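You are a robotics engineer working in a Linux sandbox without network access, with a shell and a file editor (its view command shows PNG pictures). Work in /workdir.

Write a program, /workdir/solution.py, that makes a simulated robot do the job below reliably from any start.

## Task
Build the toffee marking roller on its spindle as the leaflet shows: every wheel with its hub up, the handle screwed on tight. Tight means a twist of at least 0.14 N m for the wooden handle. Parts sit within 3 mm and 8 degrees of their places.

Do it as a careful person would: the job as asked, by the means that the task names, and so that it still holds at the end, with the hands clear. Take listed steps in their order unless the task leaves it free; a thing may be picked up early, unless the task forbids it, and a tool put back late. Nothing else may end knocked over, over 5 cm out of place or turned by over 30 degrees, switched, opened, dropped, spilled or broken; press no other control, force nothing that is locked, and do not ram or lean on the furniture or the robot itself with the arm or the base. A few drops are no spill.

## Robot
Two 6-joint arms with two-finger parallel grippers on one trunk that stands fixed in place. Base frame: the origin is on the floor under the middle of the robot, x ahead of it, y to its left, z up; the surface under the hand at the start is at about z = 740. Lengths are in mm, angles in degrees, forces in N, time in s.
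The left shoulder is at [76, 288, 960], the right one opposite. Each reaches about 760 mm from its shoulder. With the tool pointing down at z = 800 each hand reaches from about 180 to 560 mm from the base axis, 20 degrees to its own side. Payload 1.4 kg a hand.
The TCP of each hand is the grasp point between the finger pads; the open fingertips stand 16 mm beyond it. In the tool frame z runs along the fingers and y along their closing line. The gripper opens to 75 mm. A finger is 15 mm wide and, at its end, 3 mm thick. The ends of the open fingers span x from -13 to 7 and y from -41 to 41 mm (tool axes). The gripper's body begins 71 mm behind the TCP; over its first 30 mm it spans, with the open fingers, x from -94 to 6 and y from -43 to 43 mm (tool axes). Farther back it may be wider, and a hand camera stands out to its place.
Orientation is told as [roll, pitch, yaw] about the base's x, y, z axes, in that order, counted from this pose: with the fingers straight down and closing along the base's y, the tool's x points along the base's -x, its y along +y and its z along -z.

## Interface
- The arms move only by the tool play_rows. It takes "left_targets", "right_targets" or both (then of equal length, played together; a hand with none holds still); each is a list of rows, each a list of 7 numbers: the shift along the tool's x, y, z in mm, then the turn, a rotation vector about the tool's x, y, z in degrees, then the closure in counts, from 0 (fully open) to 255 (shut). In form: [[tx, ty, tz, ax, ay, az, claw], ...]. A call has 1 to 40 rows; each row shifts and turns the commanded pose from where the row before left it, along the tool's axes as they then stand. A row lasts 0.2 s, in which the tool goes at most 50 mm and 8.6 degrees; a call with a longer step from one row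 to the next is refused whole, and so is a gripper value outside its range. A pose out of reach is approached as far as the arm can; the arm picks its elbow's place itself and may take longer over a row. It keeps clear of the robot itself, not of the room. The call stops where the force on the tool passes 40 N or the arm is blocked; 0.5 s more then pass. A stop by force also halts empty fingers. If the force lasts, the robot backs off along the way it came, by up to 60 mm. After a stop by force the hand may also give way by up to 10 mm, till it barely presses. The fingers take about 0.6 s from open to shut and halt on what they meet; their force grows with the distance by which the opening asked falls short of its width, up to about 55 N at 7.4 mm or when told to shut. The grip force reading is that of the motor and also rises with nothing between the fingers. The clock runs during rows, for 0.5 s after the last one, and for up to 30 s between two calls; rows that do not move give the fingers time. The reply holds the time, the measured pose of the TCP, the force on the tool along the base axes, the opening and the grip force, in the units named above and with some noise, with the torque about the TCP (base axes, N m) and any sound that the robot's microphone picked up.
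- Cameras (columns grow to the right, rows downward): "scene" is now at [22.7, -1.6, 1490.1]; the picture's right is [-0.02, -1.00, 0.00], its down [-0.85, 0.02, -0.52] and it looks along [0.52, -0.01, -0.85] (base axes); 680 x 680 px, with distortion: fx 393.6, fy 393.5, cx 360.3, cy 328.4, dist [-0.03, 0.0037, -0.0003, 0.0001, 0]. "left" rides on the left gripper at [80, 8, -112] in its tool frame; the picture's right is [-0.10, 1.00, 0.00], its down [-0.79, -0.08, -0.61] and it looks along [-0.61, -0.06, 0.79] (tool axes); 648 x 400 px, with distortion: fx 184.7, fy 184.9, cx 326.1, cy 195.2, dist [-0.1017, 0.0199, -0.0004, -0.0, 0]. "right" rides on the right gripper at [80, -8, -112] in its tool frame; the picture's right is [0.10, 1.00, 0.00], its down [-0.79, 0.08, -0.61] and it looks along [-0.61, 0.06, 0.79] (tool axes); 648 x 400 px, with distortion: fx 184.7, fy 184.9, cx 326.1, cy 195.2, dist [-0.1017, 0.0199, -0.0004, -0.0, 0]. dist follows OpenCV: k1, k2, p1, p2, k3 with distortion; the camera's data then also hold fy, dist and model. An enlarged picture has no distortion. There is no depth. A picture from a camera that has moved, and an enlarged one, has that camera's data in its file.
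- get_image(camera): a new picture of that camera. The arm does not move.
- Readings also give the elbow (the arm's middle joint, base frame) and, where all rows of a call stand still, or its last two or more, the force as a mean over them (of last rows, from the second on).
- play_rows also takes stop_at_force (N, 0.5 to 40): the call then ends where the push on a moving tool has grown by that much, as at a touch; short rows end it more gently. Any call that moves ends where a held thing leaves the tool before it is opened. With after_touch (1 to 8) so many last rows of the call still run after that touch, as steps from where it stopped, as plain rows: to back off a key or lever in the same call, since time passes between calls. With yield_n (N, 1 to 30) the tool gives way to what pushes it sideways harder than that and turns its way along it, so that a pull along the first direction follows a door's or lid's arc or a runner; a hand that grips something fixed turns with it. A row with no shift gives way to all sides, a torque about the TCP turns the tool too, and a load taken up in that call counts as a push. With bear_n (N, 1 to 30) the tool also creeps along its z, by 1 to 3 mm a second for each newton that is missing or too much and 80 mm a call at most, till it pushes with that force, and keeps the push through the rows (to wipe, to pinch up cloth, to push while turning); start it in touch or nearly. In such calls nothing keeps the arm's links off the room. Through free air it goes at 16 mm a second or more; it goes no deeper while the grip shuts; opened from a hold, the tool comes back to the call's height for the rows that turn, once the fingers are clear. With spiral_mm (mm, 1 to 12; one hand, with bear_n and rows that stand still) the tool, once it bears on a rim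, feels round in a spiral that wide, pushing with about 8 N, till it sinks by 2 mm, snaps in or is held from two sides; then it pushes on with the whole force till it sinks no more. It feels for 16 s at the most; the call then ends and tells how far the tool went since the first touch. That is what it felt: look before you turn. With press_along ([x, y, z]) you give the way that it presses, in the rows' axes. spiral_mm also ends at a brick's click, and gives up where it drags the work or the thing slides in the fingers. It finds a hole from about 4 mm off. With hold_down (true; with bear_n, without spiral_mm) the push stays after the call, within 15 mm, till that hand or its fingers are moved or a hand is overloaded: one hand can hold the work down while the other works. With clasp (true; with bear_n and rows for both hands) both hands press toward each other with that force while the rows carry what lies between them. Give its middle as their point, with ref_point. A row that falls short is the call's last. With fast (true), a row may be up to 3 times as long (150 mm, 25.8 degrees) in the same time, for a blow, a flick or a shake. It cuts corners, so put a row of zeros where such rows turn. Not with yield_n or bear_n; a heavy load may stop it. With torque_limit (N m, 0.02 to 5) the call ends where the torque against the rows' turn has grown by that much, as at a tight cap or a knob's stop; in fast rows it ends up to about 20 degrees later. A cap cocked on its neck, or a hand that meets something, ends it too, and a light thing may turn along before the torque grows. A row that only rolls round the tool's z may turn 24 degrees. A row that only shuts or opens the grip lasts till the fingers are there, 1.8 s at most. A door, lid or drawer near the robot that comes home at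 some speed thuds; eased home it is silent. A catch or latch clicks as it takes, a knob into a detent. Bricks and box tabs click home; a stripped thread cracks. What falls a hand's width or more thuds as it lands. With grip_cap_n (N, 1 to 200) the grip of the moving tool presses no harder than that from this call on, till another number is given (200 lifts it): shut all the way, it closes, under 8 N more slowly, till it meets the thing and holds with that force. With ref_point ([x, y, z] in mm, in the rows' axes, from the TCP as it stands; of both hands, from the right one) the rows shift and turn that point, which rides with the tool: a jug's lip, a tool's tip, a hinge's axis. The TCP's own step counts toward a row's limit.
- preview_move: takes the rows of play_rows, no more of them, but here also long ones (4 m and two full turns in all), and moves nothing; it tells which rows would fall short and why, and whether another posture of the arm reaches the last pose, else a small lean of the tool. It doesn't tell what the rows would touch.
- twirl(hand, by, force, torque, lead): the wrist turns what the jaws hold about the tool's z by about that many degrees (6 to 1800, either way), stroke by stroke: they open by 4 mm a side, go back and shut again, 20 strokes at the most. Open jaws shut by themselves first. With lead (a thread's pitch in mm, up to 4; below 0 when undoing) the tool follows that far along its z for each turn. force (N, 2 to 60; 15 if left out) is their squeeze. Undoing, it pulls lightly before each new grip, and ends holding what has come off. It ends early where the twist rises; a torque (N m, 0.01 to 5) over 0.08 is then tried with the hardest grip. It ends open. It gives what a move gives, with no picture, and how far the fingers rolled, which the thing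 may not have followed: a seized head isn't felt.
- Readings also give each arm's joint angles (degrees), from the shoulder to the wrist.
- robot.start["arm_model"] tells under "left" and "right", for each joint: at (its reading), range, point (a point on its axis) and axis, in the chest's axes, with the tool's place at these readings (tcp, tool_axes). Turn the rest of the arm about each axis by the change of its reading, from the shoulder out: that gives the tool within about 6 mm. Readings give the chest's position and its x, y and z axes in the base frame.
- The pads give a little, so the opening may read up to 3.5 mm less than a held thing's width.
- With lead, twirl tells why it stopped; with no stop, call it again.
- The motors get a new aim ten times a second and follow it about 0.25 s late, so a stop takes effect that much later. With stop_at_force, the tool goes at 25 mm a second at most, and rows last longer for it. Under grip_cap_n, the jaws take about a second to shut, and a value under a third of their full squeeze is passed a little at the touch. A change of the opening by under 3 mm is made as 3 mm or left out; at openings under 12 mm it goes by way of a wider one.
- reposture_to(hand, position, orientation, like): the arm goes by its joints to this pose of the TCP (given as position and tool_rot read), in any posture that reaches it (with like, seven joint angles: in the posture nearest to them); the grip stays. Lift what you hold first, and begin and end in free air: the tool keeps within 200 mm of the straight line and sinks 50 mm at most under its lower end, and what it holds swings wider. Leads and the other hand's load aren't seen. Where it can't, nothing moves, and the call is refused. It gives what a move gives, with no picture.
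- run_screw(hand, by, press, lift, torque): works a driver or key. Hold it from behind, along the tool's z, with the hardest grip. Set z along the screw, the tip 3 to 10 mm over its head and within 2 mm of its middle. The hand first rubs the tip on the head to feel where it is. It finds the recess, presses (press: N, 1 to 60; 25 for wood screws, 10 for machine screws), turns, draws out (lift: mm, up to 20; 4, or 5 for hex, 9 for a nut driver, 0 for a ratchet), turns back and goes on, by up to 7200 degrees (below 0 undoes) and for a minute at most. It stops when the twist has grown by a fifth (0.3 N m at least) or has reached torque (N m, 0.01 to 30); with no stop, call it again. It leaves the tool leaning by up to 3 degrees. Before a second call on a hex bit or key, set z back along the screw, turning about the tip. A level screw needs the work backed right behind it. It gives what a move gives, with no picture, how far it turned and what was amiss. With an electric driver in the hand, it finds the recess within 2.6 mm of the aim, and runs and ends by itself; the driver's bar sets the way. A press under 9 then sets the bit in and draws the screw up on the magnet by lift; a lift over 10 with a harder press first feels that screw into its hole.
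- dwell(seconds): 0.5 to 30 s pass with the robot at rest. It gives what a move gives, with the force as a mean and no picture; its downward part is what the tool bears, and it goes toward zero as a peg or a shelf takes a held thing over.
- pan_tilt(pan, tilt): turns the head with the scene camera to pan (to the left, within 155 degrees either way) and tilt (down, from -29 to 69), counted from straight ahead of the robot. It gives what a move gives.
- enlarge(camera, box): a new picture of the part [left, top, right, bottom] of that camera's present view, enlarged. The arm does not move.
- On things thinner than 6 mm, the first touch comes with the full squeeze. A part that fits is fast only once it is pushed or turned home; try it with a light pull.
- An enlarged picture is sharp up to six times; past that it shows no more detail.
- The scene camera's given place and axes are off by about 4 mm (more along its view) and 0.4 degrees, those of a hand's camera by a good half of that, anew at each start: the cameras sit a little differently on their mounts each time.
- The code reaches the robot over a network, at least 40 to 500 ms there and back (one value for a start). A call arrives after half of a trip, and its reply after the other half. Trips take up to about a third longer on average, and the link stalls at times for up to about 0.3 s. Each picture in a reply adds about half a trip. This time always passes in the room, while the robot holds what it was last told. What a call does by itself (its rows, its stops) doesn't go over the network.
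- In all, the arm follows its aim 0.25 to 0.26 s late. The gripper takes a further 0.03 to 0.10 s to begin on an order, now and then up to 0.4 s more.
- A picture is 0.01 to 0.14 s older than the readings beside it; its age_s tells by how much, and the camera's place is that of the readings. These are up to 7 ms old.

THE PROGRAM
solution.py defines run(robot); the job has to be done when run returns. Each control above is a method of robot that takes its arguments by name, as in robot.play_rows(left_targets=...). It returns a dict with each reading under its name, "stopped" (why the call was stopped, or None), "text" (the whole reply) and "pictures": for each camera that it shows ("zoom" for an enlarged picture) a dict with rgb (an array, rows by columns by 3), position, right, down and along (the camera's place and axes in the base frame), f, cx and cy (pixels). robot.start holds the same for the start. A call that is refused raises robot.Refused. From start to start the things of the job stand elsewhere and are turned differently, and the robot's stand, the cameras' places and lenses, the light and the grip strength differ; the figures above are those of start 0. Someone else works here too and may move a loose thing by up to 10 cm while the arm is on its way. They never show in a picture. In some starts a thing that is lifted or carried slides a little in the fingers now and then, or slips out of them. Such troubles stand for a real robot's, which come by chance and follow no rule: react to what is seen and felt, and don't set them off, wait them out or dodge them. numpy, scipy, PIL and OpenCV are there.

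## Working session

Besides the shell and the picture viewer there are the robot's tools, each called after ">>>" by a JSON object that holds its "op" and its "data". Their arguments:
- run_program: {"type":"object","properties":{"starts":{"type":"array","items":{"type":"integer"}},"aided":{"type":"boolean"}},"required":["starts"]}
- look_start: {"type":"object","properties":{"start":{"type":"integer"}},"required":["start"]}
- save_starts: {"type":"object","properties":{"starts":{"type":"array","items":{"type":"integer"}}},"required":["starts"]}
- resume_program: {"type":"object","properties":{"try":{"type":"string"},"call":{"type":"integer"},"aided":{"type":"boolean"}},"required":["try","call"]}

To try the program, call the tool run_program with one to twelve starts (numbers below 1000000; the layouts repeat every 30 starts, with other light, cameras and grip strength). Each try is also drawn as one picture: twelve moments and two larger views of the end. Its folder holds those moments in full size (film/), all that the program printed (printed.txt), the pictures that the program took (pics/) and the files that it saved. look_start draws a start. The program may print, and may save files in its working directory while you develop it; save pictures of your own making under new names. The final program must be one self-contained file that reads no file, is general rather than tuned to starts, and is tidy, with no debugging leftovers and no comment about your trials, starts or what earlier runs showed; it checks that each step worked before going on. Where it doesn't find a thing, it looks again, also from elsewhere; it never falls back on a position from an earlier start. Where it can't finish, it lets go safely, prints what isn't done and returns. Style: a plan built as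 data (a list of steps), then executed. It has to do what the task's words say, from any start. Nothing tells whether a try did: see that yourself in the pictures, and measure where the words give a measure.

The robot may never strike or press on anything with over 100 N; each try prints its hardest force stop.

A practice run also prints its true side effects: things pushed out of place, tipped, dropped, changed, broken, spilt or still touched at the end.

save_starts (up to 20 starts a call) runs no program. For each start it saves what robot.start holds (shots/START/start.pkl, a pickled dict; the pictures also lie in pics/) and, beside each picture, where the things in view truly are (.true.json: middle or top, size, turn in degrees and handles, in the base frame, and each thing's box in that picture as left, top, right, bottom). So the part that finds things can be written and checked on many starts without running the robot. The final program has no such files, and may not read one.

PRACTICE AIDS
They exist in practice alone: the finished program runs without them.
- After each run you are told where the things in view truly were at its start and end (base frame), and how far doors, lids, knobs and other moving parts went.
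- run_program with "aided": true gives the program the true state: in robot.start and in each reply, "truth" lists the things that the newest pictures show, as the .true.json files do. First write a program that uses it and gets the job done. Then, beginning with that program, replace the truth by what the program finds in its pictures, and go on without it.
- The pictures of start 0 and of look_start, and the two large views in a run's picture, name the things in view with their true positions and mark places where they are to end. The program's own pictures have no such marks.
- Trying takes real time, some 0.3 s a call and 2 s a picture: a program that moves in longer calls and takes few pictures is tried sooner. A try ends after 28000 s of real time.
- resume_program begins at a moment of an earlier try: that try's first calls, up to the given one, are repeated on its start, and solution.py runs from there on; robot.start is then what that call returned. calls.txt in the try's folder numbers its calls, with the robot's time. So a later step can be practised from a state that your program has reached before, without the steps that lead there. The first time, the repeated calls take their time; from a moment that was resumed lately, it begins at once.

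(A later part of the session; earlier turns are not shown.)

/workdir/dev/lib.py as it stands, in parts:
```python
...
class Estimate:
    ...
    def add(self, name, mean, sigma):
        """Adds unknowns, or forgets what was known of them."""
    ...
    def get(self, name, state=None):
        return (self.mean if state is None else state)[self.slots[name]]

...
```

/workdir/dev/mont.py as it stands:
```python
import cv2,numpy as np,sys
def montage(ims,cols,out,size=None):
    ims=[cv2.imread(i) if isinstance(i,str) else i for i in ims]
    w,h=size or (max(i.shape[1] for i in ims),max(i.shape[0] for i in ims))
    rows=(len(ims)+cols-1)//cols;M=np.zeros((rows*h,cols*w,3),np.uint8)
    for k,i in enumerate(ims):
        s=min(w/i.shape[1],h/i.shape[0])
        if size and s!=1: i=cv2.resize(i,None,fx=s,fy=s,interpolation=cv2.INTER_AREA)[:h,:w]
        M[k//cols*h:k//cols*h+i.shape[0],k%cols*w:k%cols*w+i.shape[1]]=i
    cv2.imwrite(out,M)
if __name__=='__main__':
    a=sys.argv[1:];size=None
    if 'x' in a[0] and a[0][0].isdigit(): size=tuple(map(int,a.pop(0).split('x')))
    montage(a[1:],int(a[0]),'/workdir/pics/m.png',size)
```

>>> {"op": "run_program", "data": {"starts": [0], "aided": true}}

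```text
start 0: the program ran to its end; ended at 547 s after 273 calls; force stops 0; side effects: none; picture: runs/017_start0/film.png
truly, at the start (base frame, mm): brass marking wheel middle [404.0, 76.0, 747.0], turned -44.0 degrees; long red spacer middle [369.0, -265.0, 753.0], turned -95.0 degrees; brass marking wheel middle [341.0, 189.0, 747.0], turned 127.0 degrees; short blue spacer middle [625.0, -231.0, 747.0], turned -19.0 degrees; brass marking wheel middle [516.0, -238.0, 747.0], turned -44.0 degrees; short blue spacer middle [527.0, 52.0, 747.0], turned -118.0 degrees; brass marking wheel middle [565.0, 231.0, 747.0], turned 149.0 degrees; long red spacer middle [440.0, -137.0, 753.0], turned -33.0 degrees; brass marking wheel middle [624.0, 86.0, 747.0], turned 55.0 degrees; steel collar middle [699.0, -186.0, 745.0], turned -147.0 degrees; wooden handle middle [351.0, -159.0, 752.0], turned 133.0 degrees; roller spindle middle [530.0, -50.0, 881.0], turned -90.0 degrees
truly, at the end (base frame, mm): brass marking wheel middle [404.0, 76.0, 747.0], turned -44.0 degrees; long red spacer middle [369.0, -265.0, 753.0], turned -95.0 degrees; brass marking wheel middle [341.0, 189.0, 747.0], turned 127.0 degrees; brass marking wheel middle [516.0, -238.0, 747.0], turned -44.0 degrees; short blue spacer middle [527.0, 52.0, 747.0], turned -118.0 degrees; brass marking wheel middle [565.0, 231.0, 747.0], turned 149.0 degrees; long red spacer middle [440.0, -137.0, 753.0], turned -33.0 degrees; brass marking wheel middle [624.0, 86.0, 747.0], turned 55.0 degrees; steel collar middle [699.0, -186.0, 745.0], turned -147.0 degrees; wooden handle middle [530.0, -50.0, 1037.0], turned -111.0 degrees; roller spindle middle [530.0, -50.0, 881.0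], turned -91.0 degrees; marking roller leaflet middle [840.0, 96.0, 873.0], turned -86.0 degrees; setting fridge door middle [238.0, 754.0, 998.0], turned to 0.0 degrees (shut 0.0, open 100.0)
truly, parts that move: setting fridge door turns from 0 (shut) to 100 (open) degrees: 0 at the start, 0 to 0 on the way, 0 at the end
finger right 0.96 [ 0.5 -2.5  0.5]
finger right 0.91 [ 0.6 -0.6  0.5]
[-0.   0.   0.   1.3  0.3  3.5]
marks 6
marks 4
marks 4
marks 4
marks 5
True True
23.4 [48.4 -0.   7.1] [-1. -0. -0.]
lifted 30 H [350.0, -159.0, 810.0] 18.0 90 S ([530.0, -50.0, 881.0], -90.0, 0) az -164.8 z 817.8 F [0.2, -0.2, -3.5] -0.07 w 23.4 [ 0.1 -1.3 -0.7  0.5 -0.3 -0.3]
hover 33 H [530.0, -49.0, 1058.0] -112.0 1 S ([530.0, -50.0, 881.0], -90.0, 0) az 68.2 z 1064.0 F [1.3, 0.1, 1.3] -0.05 w 23.4 [-0.1  0.7  1.1 -1.5 -0.8 -1. ]
[-0.1  1.1  1.5]
True
hover 36 H [531.0, -49.0, 1058.0] -112.0 0 S ([530.0, -50.0, 881.0], -90.0, 0) az 68.1 z 1064.2 F [-0.6, -0.3, 0.0] 0.0 w 23.4 [-0.2  0.3  0.4 -0.3 -0.3 -0.3]
[0.2 1.  1.3]
True
in 43 H [531.0, -49.0, 1049.0] -112.0 1 S ([530.0, -50.0, 881.0], -90.0, 0) az 68.0 z 1055.7 F [1.0, 0.3, -0.5] -0.03 w 23.4 [-0.1  0.3  0.3  0.4 -0.3  0.2]
press 45 H [530.0, -50.0, 1043.0] -112.0 0 S ([530.0, -50.0, 881.0], -90.0, 0) az 68.0 z 1049.2 F [-0.8, -0.6, 3.0] -0.03 w 23.4 [-0.3  1.2  1.4 -1.4 -0.8  0.5]
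0 200 1043.0 159.0 -92.0 [23.4, 23.4, 23.4, 23.4, 23.4, 23.4] [0.11, 0.09, 0.13, 0.13, 0.05, 0.1] 54.5
4 8 1041.0 158.0 -91.0 [23.8, 23.8, 23.8, 23.8, 23.8, 23.8] [0.14, 0.1, 0.11, 0.08, 0.11, 0.11] 5.9
8 8 1040.0 159.0 -90.0 [23.8, 23.8, 23.8, 23.8, 23.8, 23.8] [0.13, 0.1, 0.11, 0.07, 0.08, 0.08] 5.2
12 8 1038.0 159.0 -90.0 [23.8, 23.8, 23.8, 23.8, 23.8, 23.8] [0.08, 0.1, 0.08, 0.09, 0.09, 0.08] 5.7
16 8 1037.0 -113.0 -92.0 [25.9, 28.3, 28.5, 28.5, 27.2, 24.0] [0.23, 0.15, 0.11, 0.17, 0.06, 0.08] 6.0
17 12 1037.0 -112.0 -90.0 [25.8, 28.0, 28.2, 28.3, 27.4, 23.8] [0.33, 0.29, 0.14, 0.28, 0.09, 0.07] 9.4
18 16 1037.0 -112.0 -91.0 [25.6, 27.8, 28.2, 28.2, 27.4, 23.8] [0.42, 0.29, 0.16, 0.25, 0.1, 0.08] 13.5
19 22 1037.0 -112.0 -91.0 [25.4, 27.8, 28.0, 28.0, 27.0, 23.7] [0.56, 0.42, 0.22, 0.38, 0.16, 0.14] 21.6
20 30 1037.0 -112.0 -90.0 [25.4, 27.5, 27.8, 28.0, 27.0, 23.7] [0.58, 0.52, 0.25, 0.41, 0.1, 0.14] 27.8
21 42 1037.0 -112.0 -91.0 [25.0, 27.4, 27.5, 27.7, 25.8, 23.4] [0.98, 0.77, 0.35, 0.58, -0.14, 0.26] 38.6
22 200 1037.0 -111.0 -91.0 [24.6, 27.4, 27.5, 27.7, 26.7, 23.2] [1.15, 0.8, 0.38, 0.61, 0.12, 0.25] 55.0
```

```bash
cd /workdir; tail -n +17 runs/017_start0/printed.txt | head -14
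```

```text
True
in 43 H [531.0, -49.0, 1049.0] -112.0 1 S ([530.0, -50.0, 881.0], -90.0, 0) az 68.0 z 1055.7 F [1.0, 0.3, -0.5] -0.03 w 23.4 [-0.1  0.3  0.3  0.4 -0.3  0.2]
press 45 H [530.0, -50.0, 1043.0] -112.0 0 S ([530.0, -50.0, 881.0], -90.0, 0) az 68.0 z 1049.2 F [-0.8, -0.6, 3.0] -0.03 w 23.4 [-0.3  1.2  1.4 -1.4 -0.8  0.5]
0 200 1043.0 159.0 -92.0 [23.4, 23.4, 23.4, 23.4, 23.4, 23.4] [0.11, 0.09, 0.13, 0.13, 0.05, 0.1] 54.5
4 8 1041.0 158.0 -91.0 [23.8, 23.8, 23.8, 23.8, 23.8, 23.8] [0.14, 0.1, 0.11, 0.08, 0.11, 0.11] 5.9
8 8 1040.0 159.0 -90.0 [23.8, 23.8, 23.8, 23.8, 23.8, 23.8] [0.13, 0.1, 0.11, 0.07, 0.08, 0.08] 5.2
12 8 1038.0 159.0 -90.0 [23.8, 23.8, 23.8, 23.8, 23.8, 23.8] [0.08, 0.1, 0.08, 0.09, 0.09, 0.08] 5.7
16 8 1037.0 -113.0 -92.0 [25.9, 28.3, 28.5, 28.5, 27.2, 24.0] [0.23, 0.15, 0.11, 0.17, 0.06, 0.08] 6.0
17 12 1037.0 -112.0 -90.0 [25.8, 28.0, 28.2, 28.3, 27.4, 23.8] [0.33, 0.29, 0.14, 0.28, 0.09, 0.07] 9.4
18 16 1037.0 -112.0 -91.0 [25.6, 27.8, 28.2, 28.2, 27.4, 23.8] [0.42, 0.29, 0.16, 0.25, 0.1, 0.08] 13.5
19 22 1037.0 -112.0 -91.0 [25.4, 27.8, 28.0, 28.0, 27.0, 23.7] [0.56, 0.42, 0.22, 0.38, 0.16, 0.14] 21.6
20 30 1037.0 -112.0 -90.0 [25.4, 27.5, 27.8, 28.0, 27.0, 23.7] [0.58, 0.52, 0.25, 0.41, 0.1, 0.14] 27.8
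21 42 1037.0 -112.0 -91.0 [25.0, 27.4, 27.5, 27.7, 25.8, 23.4] [0.98, 0.77, 0.35, 0.58, -0.14, 0.26] 38.6
22 200 1037.0 -111.0 -91.0 [24.6, 27.4, 27.5, 27.7, 26.7, 23.2] [1.15, 0.8, 0.38, 0.61, 0.12, 0.25] 55.0
```

```bash
cd /workdir; python3 dev/mont.py 2 runs/008_start1/pics/014_zoom.png runs/008_start1/pics/013_zoom.png runs/008_start16/pics/014_zoom.png runs/008_start9/pics/012_zoom.png; python3 - <<'E'
import pickle,glob
for f in sorted(glob.glob('/workdir/runs/01*/log.pkl')):
    L=pickle.load(open(f,'rb'));seen=set()
    for n,k,r,p in L:
        for t in r.get('truth',[]):
            if 'leaflet' in t['name'] or 'fridge' in t['name']:
                if t['name'] not in seen: seen.add(t['name']);print(f[14:26],t)
E
```

```text
011_start0/l {'name': 'marking roller leaflet', 'centre': [840.0, 96.0, 873.0], 'size': [420.0, 193.0, 265.0], 'yaw': -86.0, 'tilt': 0, 'foot_top_z': [740.0, 1005.0]}
013_start0/l {'name': 'marking roller leaflet', 'centre': [840.0, 96.0, 873.0], 'size': [420.0, 193.0, 265.0], 'yaw': -86.0, 'tilt': 0, 'foot_top_z': [740.0, 1005.0]}
014_start0/l {'name': 'marking roller leaflet', 'centre': [840.0, 96.0, 873.0], 'size': [420.0, 193.0, 265.0], 'yaw': -86.0, 'tilt': 0, 'foot_top_z': [740.0, 1005.0]}
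015_start0/l {'name': 'marking roller leaflet', 'centre': [840.0, 96.0, 873.0], 'size': [420.0, 193.0, 265.0], 'yaw': -86.0, 'tilt': 0, 'foot_top_z': [740.0, 1005.0]}
016_start0/l {'name': 'marking roller leaflet', 'centre': [840.0, 96.0, 873.0], 'size': [420.0, 193.0, 265.0], 'yaw': -86.0, 'tilt': 0, 'foot_top_z': [740.0, 1005.0]}
017_start0/l {'name': 'marking roller leaflet', 'centre': [840.0, 96.0, 873.0], 'size': [420.0, 193.0, 265.0], 'yaw': -86.0, 'tilt': 0, 'foot_top_z': [740.0, 1005.0]}
017_start0/l {'name': 'setting fridge door', 'centre': [238.0, 754.0, 998.0], 'handles': [[165.0, 470.0, 1100.0]], 'moves': 'turns', 'axis': [0.0, 0.0, -1.0], 'pivot': [222.0, 1088.0, 0.0], 'now': 0.0, 'shut_open': [0.0, 100.0]}
```

View /workdir/pics/m.png

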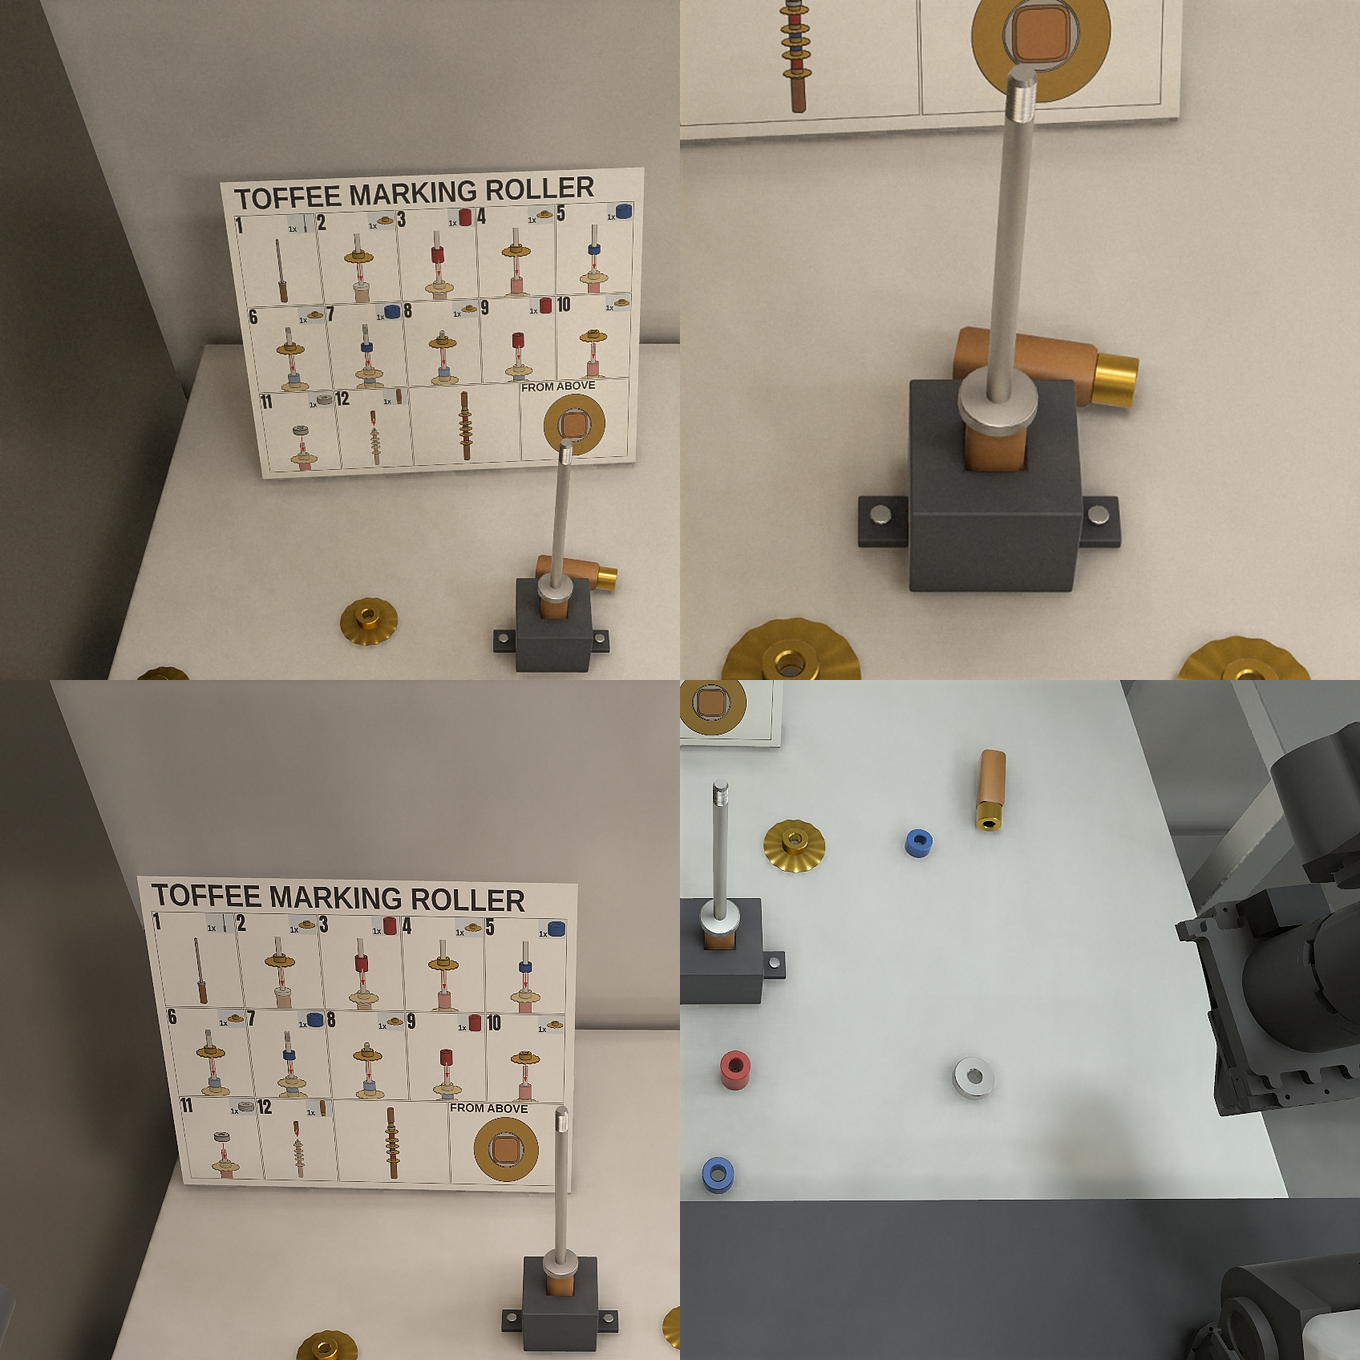

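```bash
cd /workdir; ls; ls src dev runs; wc -l src/*.py dev/*.py; cat src/a_geometry.py src/b_camera.py
```

```text
__pycache__
dev
pics
runs
shots
solution.py
src
start0
dev:
build.sh
cam.py
e1.py
e2.py
e3.py
e4.py
e5.py
e6.py
fit.py
kin.py
kin0.py
lg.py
lib.py
mk.py
mont.py
mv.py
off.py
plan.py
t1.py
t2.py
t3.py
t4.py
vis.py
x0.py
x1.py
x2.py
x3.py
x4.py
x5.py

runs:
002_start1
004_start0
005_start0
006_start0
007_start0
007_start16
007_start9
008_start1
008_start11
008_start14
008_start16
008_start18
008_start2
008_start22
008_start29
008_start5
008_start9
009_start0
009_start1
009_start2
009_start5
010_start0
010_start5
011_start0
012_start0
012_start5
012_start9
013_start0
014_start0
015_start0
016_start0
017_start0

src:
a_geometry.py
b_camera.py
c_estimate.py
d_things.py
e_motion.py
   130 src/a_geometry.py
   215 src/b_camera.py
   159 src/c_estimate.py
    68 src/d_things.py
   267 src/e_motion.py
    28 dev/cam.py
    20 dev/e1.py
    30 dev/e2.py
    16 dev/e3.py
    22 dev/e4.py
    12 dev/e5.py
    12 dev/e6.py
    97 dev/fit.py
    55 dev/kin.py
    19 dev/kin0.py
     8 dev/lg.py
   844 dev/lib.py
     6 dev/mk.py
    14 dev/mont.py
    59 dev/mv.py
    27 dev/off.py
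   126 dev/plan.py
    19 dev/t1.py
    26 dev/t2.py
    36 dev/t3.py
    19 dev/t4.py
    90 dev/vis.py
    14 dev/x0.py
   112 dev/x1.py
    16 dev/x2.py
     9 dev/x3.py
    25 dev/x4.py
    20 dev/x5.py
  2620 total
"""Builds the toffee marking roller on its spindle.

Lengths are in mm and angles in degrees, in the robot's base frame unless said otherwise.
"""
import itertools
import math
from dataclasses import dataclass, field

import cv2
import numpy as np
from scipy.spatial import ConvexHull
from scipy.spatial.transform import Rotation

# ---------------------------------------------------------------------------------------------
# Geometry and kinematics
# ---------------------------------------------------------------------------------------------

TABLE = 740.0
EYE = np.eye(3)
UP = EYE[2]
SIDE = {"left": 1, "right": -1}
TOOL_DOWN = np.diag([-1.0, 1.0, -1.0])
UPPER_ARM, FOREARM = 264.0, math.hypot(245, 60)
FOREARM_BEND = math.degrees(math.atan2(60, 245))
JOINT_LOW = np.array([-148, -88, FOREARM_BEND, -88, 2, -118.0])
JOINT_HIGH = np.array([173, 118, 175, 88, 178, 118.0])
CORNER = np.array([6.0, 0, 15.7])  # between the fingertips' corners on the camera side, tool axes

norm = np.linalg.norm


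def cos_sin(angle):
    return math.cos(math.radians(angle)), math.sin(math.radians(angle))


def rot_x(angle):
    c, s = cos_sin(angle)
    return np.array([[1, 0, 0], [0, c, -s], [0, s, c]])


def rot_y(angle):
    c, s = cos_sin(angle)
    return np.array([[c, 0, s], [0, 1, 0], [-s, 0, c]])


def rot_z(angle):
    c, s = cos_sin(angle)
    return np.array([[c, -s, 0], [s, c, 0], [0, 0, 1]])


def turn(vector):
    return cv2.Rodrigues(np.radians(np.asarray(vector, float)))[0]


def turn_of(axes):
    return Rotation.from_matrix(axes).as_rotvec(degrees=True)


def heading(vector):
    return math.degrees(math.atan2(vector[1], vector[0]))


def wrap(angle):
    return (angle + 180) % 360 - 180


def tool_axes(azimuth, tilt):
    """Fingers leaning by tilt from straight down towards azimuth, closing level, camera below."""
    return rot_z(azimuth) @ rot_y(-tilt) @ TOOL_DOWN


def shoulder(hand):
    return np.array([60.0, 300.0 * SIDE[hand], 960.0])


def chain(hand, q):
    """TCP, tool axes, and a point on each joint's axis with that axis."""
    mirror = -SIDE[hand]
    base = rot_z(mirror * q[0])
    upper = base @ rot_y(q[1])
    fore = upper @ rot_y(q[2] - 90)
    wrist = fore @ rot_y(q[3] - 90)
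    hand_axes = wrist @ rot_x(mirror * (90 - q[4])) @ rot_z(-mirror * q[5])
    links = [shoulder(hand), 20 * base[:, 0], UPPER_ARM * upper[:, 2], fore @ (245, 0, 60),
             -74 * wrist[:, 2], hand_axes @ (-44, 0, -166.3)]
    points = np.cumsum(links, axis=0)
    axes = [mirror * UP, *[base[:, 1]] * 3, -mirror * wrist[:, 0], -mirror * hand_axes[:, 2]]
    return points[5], hand_axes @ TOOL_DOWN, points[[0, 1, 2, 3, 4, 4]], np.array(axes)


def forward(hand, q):
    return chain(hand, q)[:2]


def inverse(hand, tcp, axes):
    """Joint angles for a tool pose, or None where it is too far."""
    mirror = -SIDE[hand]
    wrist = tcp + axes @ (-44, 0, -166.3) - shoulder(hand)
    swing = heading(wrist)
    local = rot_z(-swing) @ axes @ TOOL_DOWN
    pitch = heading((local[2, 2], local[0, 2]))
    rest = rot_y(-pitch) @ local
    c, s = cos_sin(pitch)
    out, up = math.hypot(wrist[0], wrist[1]) - 20 + 74 * s, wrist[2] + 74 * c
    cosine = (out ** 2 + up ** 2 - UPPER_ARM ** 2 - FOREARM ** 2) / (2 * UPPER_ARM * FOREARM)
    if abs(cosine) > 0.999:
        return None
    bend = math.degrees(math.acos(cosine))
    c, s = cos_sin(bend)
    lift = heading((up, out)) - heading((UPPER_ARM + FOREARM * c, FOREARM * s))
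    elbow = bend + FOREARM_BEND
    return np.array([mirror * swing, lift, elbow, pitch + 180 - lift - elbow,
                     90 - mirror * heading((rest[2, 2], -rest[1, 2])),
                     -mirror * heading((rest[0, 0], -rest[0, 1]))])


def margin(q):
    """Degrees to the nearest joint limit."""
    return -99.0 if q is None else min((q - JOINT_LOW).min(), (JOINT_HIGH - q).min())


def gravity_load(hand, q):
    """Rough torque of the arm's own weight on each joint (N m)."""
    tcp, axes, points, joint_axes = chain(hand, q)
    places = np.array([(points[1] + points[2]) / 2, (points[2] + points[3]) / 2, points[4],
                       tcp + axes @ (-30, 0, -110)])
    masses = np.array([1.0, 0.9, 0.5, 0.9]) * (np.arange(6)[:, None] <= (1, 2, 3, 5))
    lever = masses @ places - masses.sum(1, keepdims=True) * points
    return 0.00981 * (lever[:, 0] * joint_axes[:, 1] - lever[:, 1] * joint_axes[:, 0])

# ---------------------------------------------------------------------------------------------
# Pictures and outline fitting
# ---------------------------------------------------------------------------------------------


class View:
    """A picture with its camera; the axes' columns are right, down and along."""

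    def __init__(self, camera, picture):
        self.camera, self.rgb = camera, np.asarray(picture["rgb"])
        self.position = np.array(picture["position"], float)
        axes = np.array([picture[key] for key in ("right", "down", "along")], float).T
        self.axes = turn(turn_of(axes))
        self.given = self.position, self.axes
        self.focal = np.array([picture["f"], picture.get("fy", picture["f"])], float)
        self.centre = np.array([picture["cx"], picture["cy"]], float)
        self.radial = np.array(picture.get("dist", (0, 0)), float)[:2]
        self.size = np.array(self.rgb.shape[1::-1])
        self.joints = self.tensor = self.noise = None

    def stretch(self, flat):
        square = (flat ** 2).sum(-1, keepdims=True).clip(0, 4)
        return 1 + self.radial[0] * square + self.radial[1] * square ** 2

    def project(self, points, pose=None):
        position, axes = pose or (self.position, self.axes)
        local = (np.asarray(points, float) - position) @ axes
        flat = local[..., :2] / np.maximum(local[..., 2:], 1.0)
        return flat * self.stretch(flat) * self.focal + self.centre

    def ray(self, pixels):
        flat = bent = (np.asarray(pixels, float) - self.centre) / self.focal
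        for _ in range(12):
            flat = bent / self.stretch(flat)
        return np.concatenate([flat, np.ones_like(flat[..., :1])], -1) @ self.axes.T

    def at_height(self, pixels, z):
        ray = self.ray(pixels)
        return self.position + ray * (z - self.position[2]) / np.minimum(ray[..., 2:], -1e-3)

    def inside(self, pixels, border=3):
        return ((pixels > border) & (pixels < self.size - 1 - border)).all(-1)

    def scale(self, point):
        """Pixels per mm at a point."""
        return self.focal[0] / max((point - self.position) @ self.axes[:, 2], 1.0)

    def contrast(self, pixels, normals):
        """Strength of edges across the normals at the pixels (points by trials by 2)."""
        if self.tensor is None:
            smooth = cv2.GaussianBlur(self.rgb.astype(np.float32), (0, 0), 1.0)
            gx, gy = cv2.Sobel(smooth, -1, 1, 0) / 8, cv2.Sobel(smooth, -1, 0, 1) / 8
            self.tensor = np.dstack([(gx * gx).mean(2), (gx * gy).mean(2), (gy * gy).mean(2)])
            self.noise = math.sqrt(np.percentile(self.tensor[..., 0] + self.tensor[..., 2], 30))
        t = cv2.remap(self.tensor, pixels.astype(np.float32), None, cv2.INTER_CUBIC)
        nx, ny = normals[:, :1], normals[:, 1:]
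        across = t[..., 0] * nx * nx + 2 * t[..., 1] * nx * ny + t[..., 2] * ny * ny
        return np.sqrt(np.maximum(2.5 * across - 1.5 * (t[..., 0] + t[..., 2]), 0))

    def trust(self, contrast):
        return contrast ** 2 / (contrast ** 2 + max(2.5, 3 * self.noise) ** 2)

    def slide(self, pixels, normals, reach):
        """The shift of an outline that lays it best on edges."""
        every = max(1, len(pixels) // 90)
        pixels, normals, best = pixels[::every], normals[::every], np.zeros(2)
        for span, step in ((reach, 1.0 if reach < 25 else 2.0), (2, 0.5)):
            line = np.arange(-span, span + step / 2, step)
            shifts = best + np.stack(np.meshgrid(line, line), -1).reshape(-1, 2)
            strength = self.contrast(pixels[:, None] + shifts, normals)
            best = shifts[self.trust(strength).mean(0).argmax()]
        return best

    def snap(self, pixels, normals, reach):
        """Distance along each normal to the edge nearby, and the trust in it."""
        steps = np.arange(-reach, reach + 0.01, 0.5)
        strength = self.contrast(pixels[:, None] + steps[:, None] * normals[:, None], normals)
        middle = strength[:, 1:-1]
        peak = (middle >= strength[:, :-2]) & (middle > strength[:, 2:])
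        merit = np.sqrt(middle) * self.trust(middle) * peak / (1 + 2 * (steps[1:-1] / reach) ** 2)
        row, column = np.arange(len(pixels)), merit.argmax(1)
        before, at, after = (strength[row, column + k] for k in range(3))
        offset = steps[column + 1] + 0.25 * (before - after) / np.minimum(before - 2 * at + after, -1e-6)
        found = peak[row, column]
        return np.where(found, offset, 0), self.trust(at) * found


def circle(radius, z, count=36):
    angles = np.arange(count) * 2 * np.pi / count
    return np.c_[radius * np.cos(angles), radius * np.sin(angles), np.full(count, z)]


class Solid:
    """A convex body."""

    def __init__(self, *point_sets):
        self.points = np.vstack(point_sets).astype(float)
        self.planes = np.unique(ConvexHull(self.points).equations.round(5), axis=0)

    def hides(self, points, eye, grow):
        normals, offsets = self.planes[:, :3], self.planes[:, 3]
        rate = (eye - points) @ normals.T
        crossing = (grow - points @ normals.T - offsets) / np.where(abs(rate) < 1e-9, 1e-9, rate)
        enter = np.where(rate < 0, crossing, 0).max(1).clip(0)
        return enter < np.where(rate >= 0, crossing, 1).min(1).clip(None, 1)


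def lathe(*profile):
    return Solid(*[circle(radius, z) for radius, z in profile])


def cuboid(xs, ys, zs):
    return Solid(list(itertools.product(xs, ys, zs)))


@dataclass
class Shape:
    """Convex solids; rims are circles (radius, z, facing up or down, is a hole) on their faces."""
    solids: list
    rims: list = field(default_factory=list)

    def __post_init__(self):
        self.points = np.vstack([solid.points for solid in self.solids])

    def outline(self, view, axes, origin, screens=()):
        """Points on the edges in sight (own frame), their picture normals, and the share in sight."""
        def pixels(points):
            return view.project(points @ axes.T + origin)

        eye = axes.T @ (view.position - origin)
        starts, ends = [], []
        for solid in self.solids:
            hull = cv2.convexHull(pixels(solid.points).astype(np.float32), returnPoints=False)
            starts.append(solid.points[hull[:, 0]])
            ends.append(np.roll(starts[-1], -1, 0))
        for radius, z, facing, hole in self.rims:
            if (eye[2] - z) * facing > 0.1 * norm(eye):
                ring = circle(radius, z)
                keep = hole | (ring[:, :2] @ eye[:2] > radius ** 2)
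                starts.append(ring[keep])
                ends.append(np.roll(ring, -1, 0)[keep])
        starts, ends = np.vstack(starts), np.vstack(ends)
        along = pixels(ends) - pixels(starts)
        length = norm(along, axis=1) + 1e-9
        total = np.r_[0, np.cumsum(length)]
        marks = np.arange(0.5, total[-1], np.clip(total[-1] / 80, 1.5, max(4, total[-1] / 500)))
        piece = np.searchsorted(total, marks) - 1
        points = starts[piece] + (ends - starts)[piece] * ((marks - total[piece]) / length[piece])[:, None]
        normals = along[piece, ::-1] * (1, -1) / length[piece, None]
        own = ~np.any([solid.hides(points, eye, -0.25) for solid in self.solids], axis=0)
        seen = own & view.inside(pixels(points))
        placed = points @ axes.T + origin
        for solid, its_axes, its_origin, grow in screens:
            seen &= ~solid.hides((placed - its_origin) @ its_axes, (view.position - its_origin) @ its_axes, grow)
        return points[seen], normals[seen], seen.sum() / max(1, own.sum())

    def screens(self, axes, origin, grow=1.0):
        return [(solid, axes, origin, grow) for solid in self.solids]


@dataclass
class Fit:
    """Fitted parameters, the share of the outline on edges and the share of it in sight."""
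    values: np.ndarray
    score: float
    seen: float
    spread: np.ndarray


def fit_outline(views, shape, place, sigma, values=None, screens=(), reaches=(5, 3, 2, 2)):
    """Fits place(values) -> (axes, origin) to the edges in the views; sigma is the prior about 0."""
    sigma = np.array(sigma, float)
    values = np.zeros(len(sigma)) if values is None else np.array(values, float)
    for reach in reaches:
        poses = [place(values + step) for step in np.vstack([0 * sigma, 0.05 * np.eye(len(sigma))])]
        slopes, offsets, trusts, seen = [], [], [], 0
        for view in views:
            points, normals, share = shape.outline(view, *poses[0], screens)
            if len(points) >= 6:
                pixels = np.array([view.project(points @ axes.T + origin) for axes, origin in poses])
                offset, trust = view.snap(pixels[0], normals, reach)
                slopes.append(((pixels[1:] - pixels[0]) * normals).sum(2).T / 0.05)
                offsets.append(offset)
                trusts.append(trust)
                seen = max(seen, share)
        if not slopes:
            return Fit(values, 0.0, 0.0, sigma)
        slope, offset, trust = np.vstack(slopes), np.concatenate(offsets), np.concatenate(trusts)
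        step = 0 * sigma
        for _ in range(5):
            weight = trust / (1 + ((offset - slope @ step) / (0.3 * reach)) ** 2) / 1.5 ** 2
            normal = slope.T @ (slope * weight[:, None]) + np.diag(sigma ** -2)
            step = np.linalg.solve(normal, slope.T @ (weight * offset) - values / sigma ** 2)
        values = values + step
    score = np.mean(trust * np.exp(-0.5 * ((offset - slope @ step) / 1.2) ** 2))
    return Fit(values, score, seen, np.sqrt(np.diag(np.linalg.inv(normal))))


def locate(view, shape, axes, origin, reach, screens=(), depth=0.01):
    """Looks for a shape within reach (mm) of a pose; the fit's values are its origin.

    Depth is how far it may be off along the line of sight.
    """
    sight = (origin - view.position) / norm(origin - view.position)
    frame = np.c_[view.axes[:, :2], sight]
    points, normals, _ = shape.outline(view, axes, origin, screens)
    if len(points) < 6:
        return Fit(origin, 0.0, 0.0, np.full(3, reach))
    scale = view.scale(origin)
    shift = view.slide(view.project(points @ axes.T + origin), normals, reach * scale) / scale
    fit = fit_outline([view], shape, lambda x: (axes, origin + frame @ x), (50, 50, depth), [*shift, 0],
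                      screens, (5, 3, 2, 2) if scale > 2.5 else (3, 2, 2))
    fit.values = origin + frame @ fit.values
    return fit
```

```bash
cd /workdir; cat src/c_estimate.py src/d_things.py
```

```text
# ---------------------------------------------------------------------------------------------
# Self-calibration: one Kalman filter over the errors of arms and cameras and the places of things
# ---------------------------------------------------------------------------------------------

SAG = np.array([0, 0.03, 0.23, 0.4, 0.3, 0.3])  # degrees per N m that the readings miss
SAG_SPREAD = np.array([0.001, 0.08, 0.12, 0.2, 0.3, 0.3])
BACKLASH = np.array([0.1, 0.06, 0.06, 0.1, 0.15, 0.15])


def pose_of(reading, hand):
    roll, pitch, yaw = reading[hand + "_tool_rot"]
    return np.array(reading[hand + "_position"], float), rot_z(yaw) @ rot_y(pitch) @ rot_x(roll) @ TOOL_DOWN


@dataclass
class Sighting:
    """A point seen at a pixel: above the named place at a height, or fixed in the tool's axes."""
    name: object
    offset: np.ndarray
    pixel: np.ndarray
    sigma: float


class Estimate:
    def __init__(self, start):
        self.mean, self.cov, self.slots, self.mounts = np.zeros(0), np.zeros((0, 0)), {}, {}
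        self.add("scene", np.zeros(6), [0.3] * 3 + [3, 3, 4.5])
        for hand in SIDE:
            tcp, axes = pose_of(start, hand)
            view = View(hand, start["pictures"][hand])
            self.mounts[hand] = (view.position - tcp) @ axes, axes.T @ view.axes
            self.add((hand, "camera"), np.zeros(6), [0.25] * 3 + [2.2, 2.2, 4])
            self.add((hand, "zero"), np.zeros(6), [1.5] * 6)
            self.add((hand, "sag"), SAG, SAG_SPREAD)
            self.add((hand, "play"), np.zeros(6), BACKLASH)

    def add(self, name, mean, sigma):
        """Adds unknowns, or forgets what was known of them."""
        if name not in self.slots:
            self.slots[name] = slice(len(self.mean), len(self.mean) + len(mean))
            self.mean, self.cov = np.pad(self.mean, (0, len(mean))), np.pad(self.cov, (0, len(mean)))
        slot = self.slots[name]
        self.cov[slot, :] = self.cov[:, slot] = 0
        self.mean[slot], self.cov[slot, slot] = mean, np.diag(np.square(sigma))

    def get(self, name, state=None):
        return (self.mean if state is None else state)[self.slots[name]]

    def place(self, name, height=0.0):
        return np.array([*self.get(name), TABLE + height])

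    def joint_error(self, hand, q, state=None):
        return self.get((hand, "zero"), state) + self.get((hand, "sag"), state) * gravity_load(hand, q)

    def tool(self, hand, q):
        """The true tool pose at a reading of the joints."""
        return forward(hand, q + self.joint_error(hand, q))

    def reading_for(self, hand, q):
        """The reading at which the joints truly stand at q."""
        return q - self.joint_error(hand, q - self.joint_error(hand, q))

    def view(self, camera, picture):
        """A picture with its camera's pose corrected."""
        view = View(camera, picture)
        if camera in SIDE:
            offset, mount = self.mounts[camera]
            axes = view.axes @ mount.T
            view.joints = inverse(camera, view.position - axes @ offset, axes)
            self.add((camera, "play"), np.zeros(6), BACKLASH)
        self.correct(view)
        return view

    def poses(self, view, state=None):
        """The poses of the view's camera and of the tool that carries it."""
        if view.camera == "scene":
            error, (position, axes) = self.get("scene", state), view.given
            return (position + axes @ error[3:], axes @ turn(error[:3])), None
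        hand, error = view.camera, self.get((view.camera, "camera"), state)
        q = view.joints + self.joint_error(hand, view.joints, state) + self.get((hand, "play"), state)
        (tcp, axes), (offset, mount) = forward(hand, q), self.mounts[hand]
        return (tcp + axes @ (offset + mount @ error[3:]), axes @ mount @ turn(error[:3])), (tcp, axes)

    def correct(self, view):
        (view.position, view.axes), view.tool = self.poses(view)

    def predict(self, view, sightings, state):
        """Pixels of the sightings' points, and their slopes with respect to the state."""
        def pixels(trial):
            camera, tool = self.poses(view, trial)
            return view.project([tool[0] + tool[1] @ s.offset if s.name == "tool"
                                 else np.array([*self.get(s.name, trial), TABLE]) + s.offset
                                 for s in sightings], camera).ravel()

        names = {s.name for s in sightings} - {"tool"}
        names |= {name for name in self.slots if view.camera in (name, name[0])}
        expected = pixels(state)
        slopes = np.zeros((len(expected), len(state)))
        for name in names:
            for index in range(len(state))[self.slots[name]]:
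                trial = state.copy()
                trial[index] += 1e-3
                slopes[:, index] = (pixels(trial) - expected) / 1e-3
        return expected, slopes

    def learn(self, view, sightings):
        """Takes in sightings, leaving out those that do not agree; gives the ones it kept."""
        while sightings:
            seen = np.concatenate([s.pixel for s in sightings])
            noise = np.repeat([s.sigma ** 2 for s in sightings], 2)
            state = self.mean
            for _ in range(3):
                expected, slopes = self.predict(view, sightings, state)
                surprise = seen - expected + slopes @ (state - self.mean)
                weight = np.linalg.inv(slopes @ self.cov @ slopes.T + np.diag(noise))
                gain = self.cov @ slopes.T @ weight
                state = self.mean + gain @ surprise
            misfit = ((weight @ surprise) ** 2 / np.diag(weight)).reshape(-1, 2).sum(1)
            if misfit.max() < 20:
                cov = self.cov - gain @ slopes @ self.cov
                self.mean, self.cov = state, (cov + cov.T) / 2
                self.correct(view)
                break
            sightings = [s for s, value in zip(sightings, misfit) if value < misfit.max()]
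        return sightings

    def match(self, view, options):
        """The largest agreeing choice of one sighting from each list of options."""
        options = [choices for choices in options if choices]
        if not options:
            return []
        expected, slopes = self.predict(view, [choices[0] for choices in options], self.mean)
        expected, prior = expected.reshape(-1, 2), slopes @ self.cov @ slopes.T
        pairs = [(index, s) for index, choices in enumerate(options) for s in choices]

        def grow(index, sighting):
            mean, cov, chosen, merit = expected.copy(), prior.copy(), {}, 0.0

            def spread(i, s):
                return cov[2 * i:2 * i + 2, 2 * i:2 * i + 2] + s.sigma ** 2 * np.eye(2)

            def misfit(i, s):
                return (s.pixel - mean[i]) @ np.linalg.solve(spread(i, s), s.pixel - mean[i])

            while misfit(index, sighting) < 20:
                merit += 25 - misfit(index, sighting)
                chosen[index] = sighting
                columns = cov[:, 2 * index:2 * index + 2]
                gain = columns @ np.linalg.inv(spread(index, sighting))
                mean += (gain @ (sighting.pixel - mean[index])).reshape(-1, 2)
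                cov -= gain @ columns.T
                rest = [pair for pair in pairs if pair[0] not in chosen]
                if not rest:
                    break
                index, sighting = min(rest, key=lambda pair: misfit(*pair))
            return merit, list(chosen.values())

        return max((grow(*pair) for pair in pairs), key=lambda result: result[0])[1]

# ---------------------------------------------------------------------------------------------
# The things of the job and how they look
# ---------------------------------------------------------------------------------------------

HEIGHT = {"wheel": 14, "red": 26, "blue": 14, "collar": 11, "handle": 82}
RADIUS = {"wheel": 29, "red": 12, "blue": 12, "collar": 16, "handle": 14}
TIP = 270.0  # of the spindle, above the table


def ring(kind):
    radius, height = RADIUS[kind], HEIGHT[kind]
    return Shape([lathe((radius, 0), (radius, height))],
                 [(radius, height, 1, False), (5.8, height, 1, True), (radius, 0, -1, False), (5.8, 0, -1, True)])


def rounded_square(half, fillet, z):
    corners = circle(fillet, z, 16) @ rot_z(11.25).T
    return corners + np.sign(corners) * (half - fillet, half - fillet, 0)


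SHAPES = {
    "wheel": Shape([lathe((28.7, 1), (28.7, 3)), lathe((12, 3), (12, 14))],
                   [(12, 14, 1, False), (5.8, 14, 1, True), (5.8, 0, -1, True)]),
    "red": ring("red"),
    "blue": ring("blue"),
    "collar": ring("collar"),
    "handle": Shape([lathe((11, 0), (11, 18)), Solid(rounded_square(12, 4, 18), rounded_square(12, 4, 82))],
                    [(11, 0, -1, False), (5.2, 0, -1, True)]),
}


def colour_masks(rgb):
    """Masks of the coloured materials, balanced on the bright greys of the picture."""
    image = rgb.astype(np.float32) + 1
    grey, top = image.mean(2), image.max(2)
    pale = (grey > np.percentile(grey, 45)) & (image.min(2) > 0.65 * top) & (top < 250)
    white = np.median(image[pale], axis=0) if pale.any() else np.full(3, 180, np.float32)
    hue, saturation, value = cv2.split(cv2.cvtColor(cv2.GaussianBlur(image / white, (0, 0), 0.7), cv2.COLOR_RGB2HSV))
    vivid = (saturation > 0.33) & (saturation * value > 0.08)
    return {"wheel": vivid & (hue > 35) & (hue < 62), "handle": vivid & (hue > 15) & (hue <= 35),
            "red": vivid & ((hue < 12) | (hue > 335)), "blue": vivid & (hue > 195) & (hue < 240)}


def centre_and_area(pixels):
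    moments = cv2.moments(cv2.convexHull(pixels.astype(np.float32)))
    area = max(moments["m00"], 1e-6)
    return np.array([moments["m10"], moments["m01"]]) / area, area


def blobs(mask, least=12):
    """Centre and area of each patch of a mask."""
    mask = cv2.morphologyEx(mask.astype(np.uint8), cv2.MORPH_CLOSE, np.ones((3, 3)))
    contours = cv2.findContours(mask, cv2.RETR_EXTERNAL, cv2.CHAIN_APPROX_NONE)[0]
    return [centre_and_area(np.vstack([contour[:, 0] + step for step in ((.5, 0), (-.5, 0), (0, .5), (0, -.5))]))
            for contour in contours if cv2.contourArea(contour) >= least]


def finger(side, opening):
    """The tip and the root of a finger, in tool axes."""
    def section(z, far, thickness):
        return [(x, side * (opening / 2 + y), z) for x in (6, far) for y in (0.26, thickness)]

    return (Solid(section(15.7, -6, 3.0), section(-8, -25, 7.2)),
            Solid(section(-7, -25, 7.2), section(-50, -62, 32)))


def finger_screens(tool, opening, grow=1.0):
    return [(solid, tool[1], tool[0], grow) for side in (-1, 1) for solid in finger(side, opening)]
```

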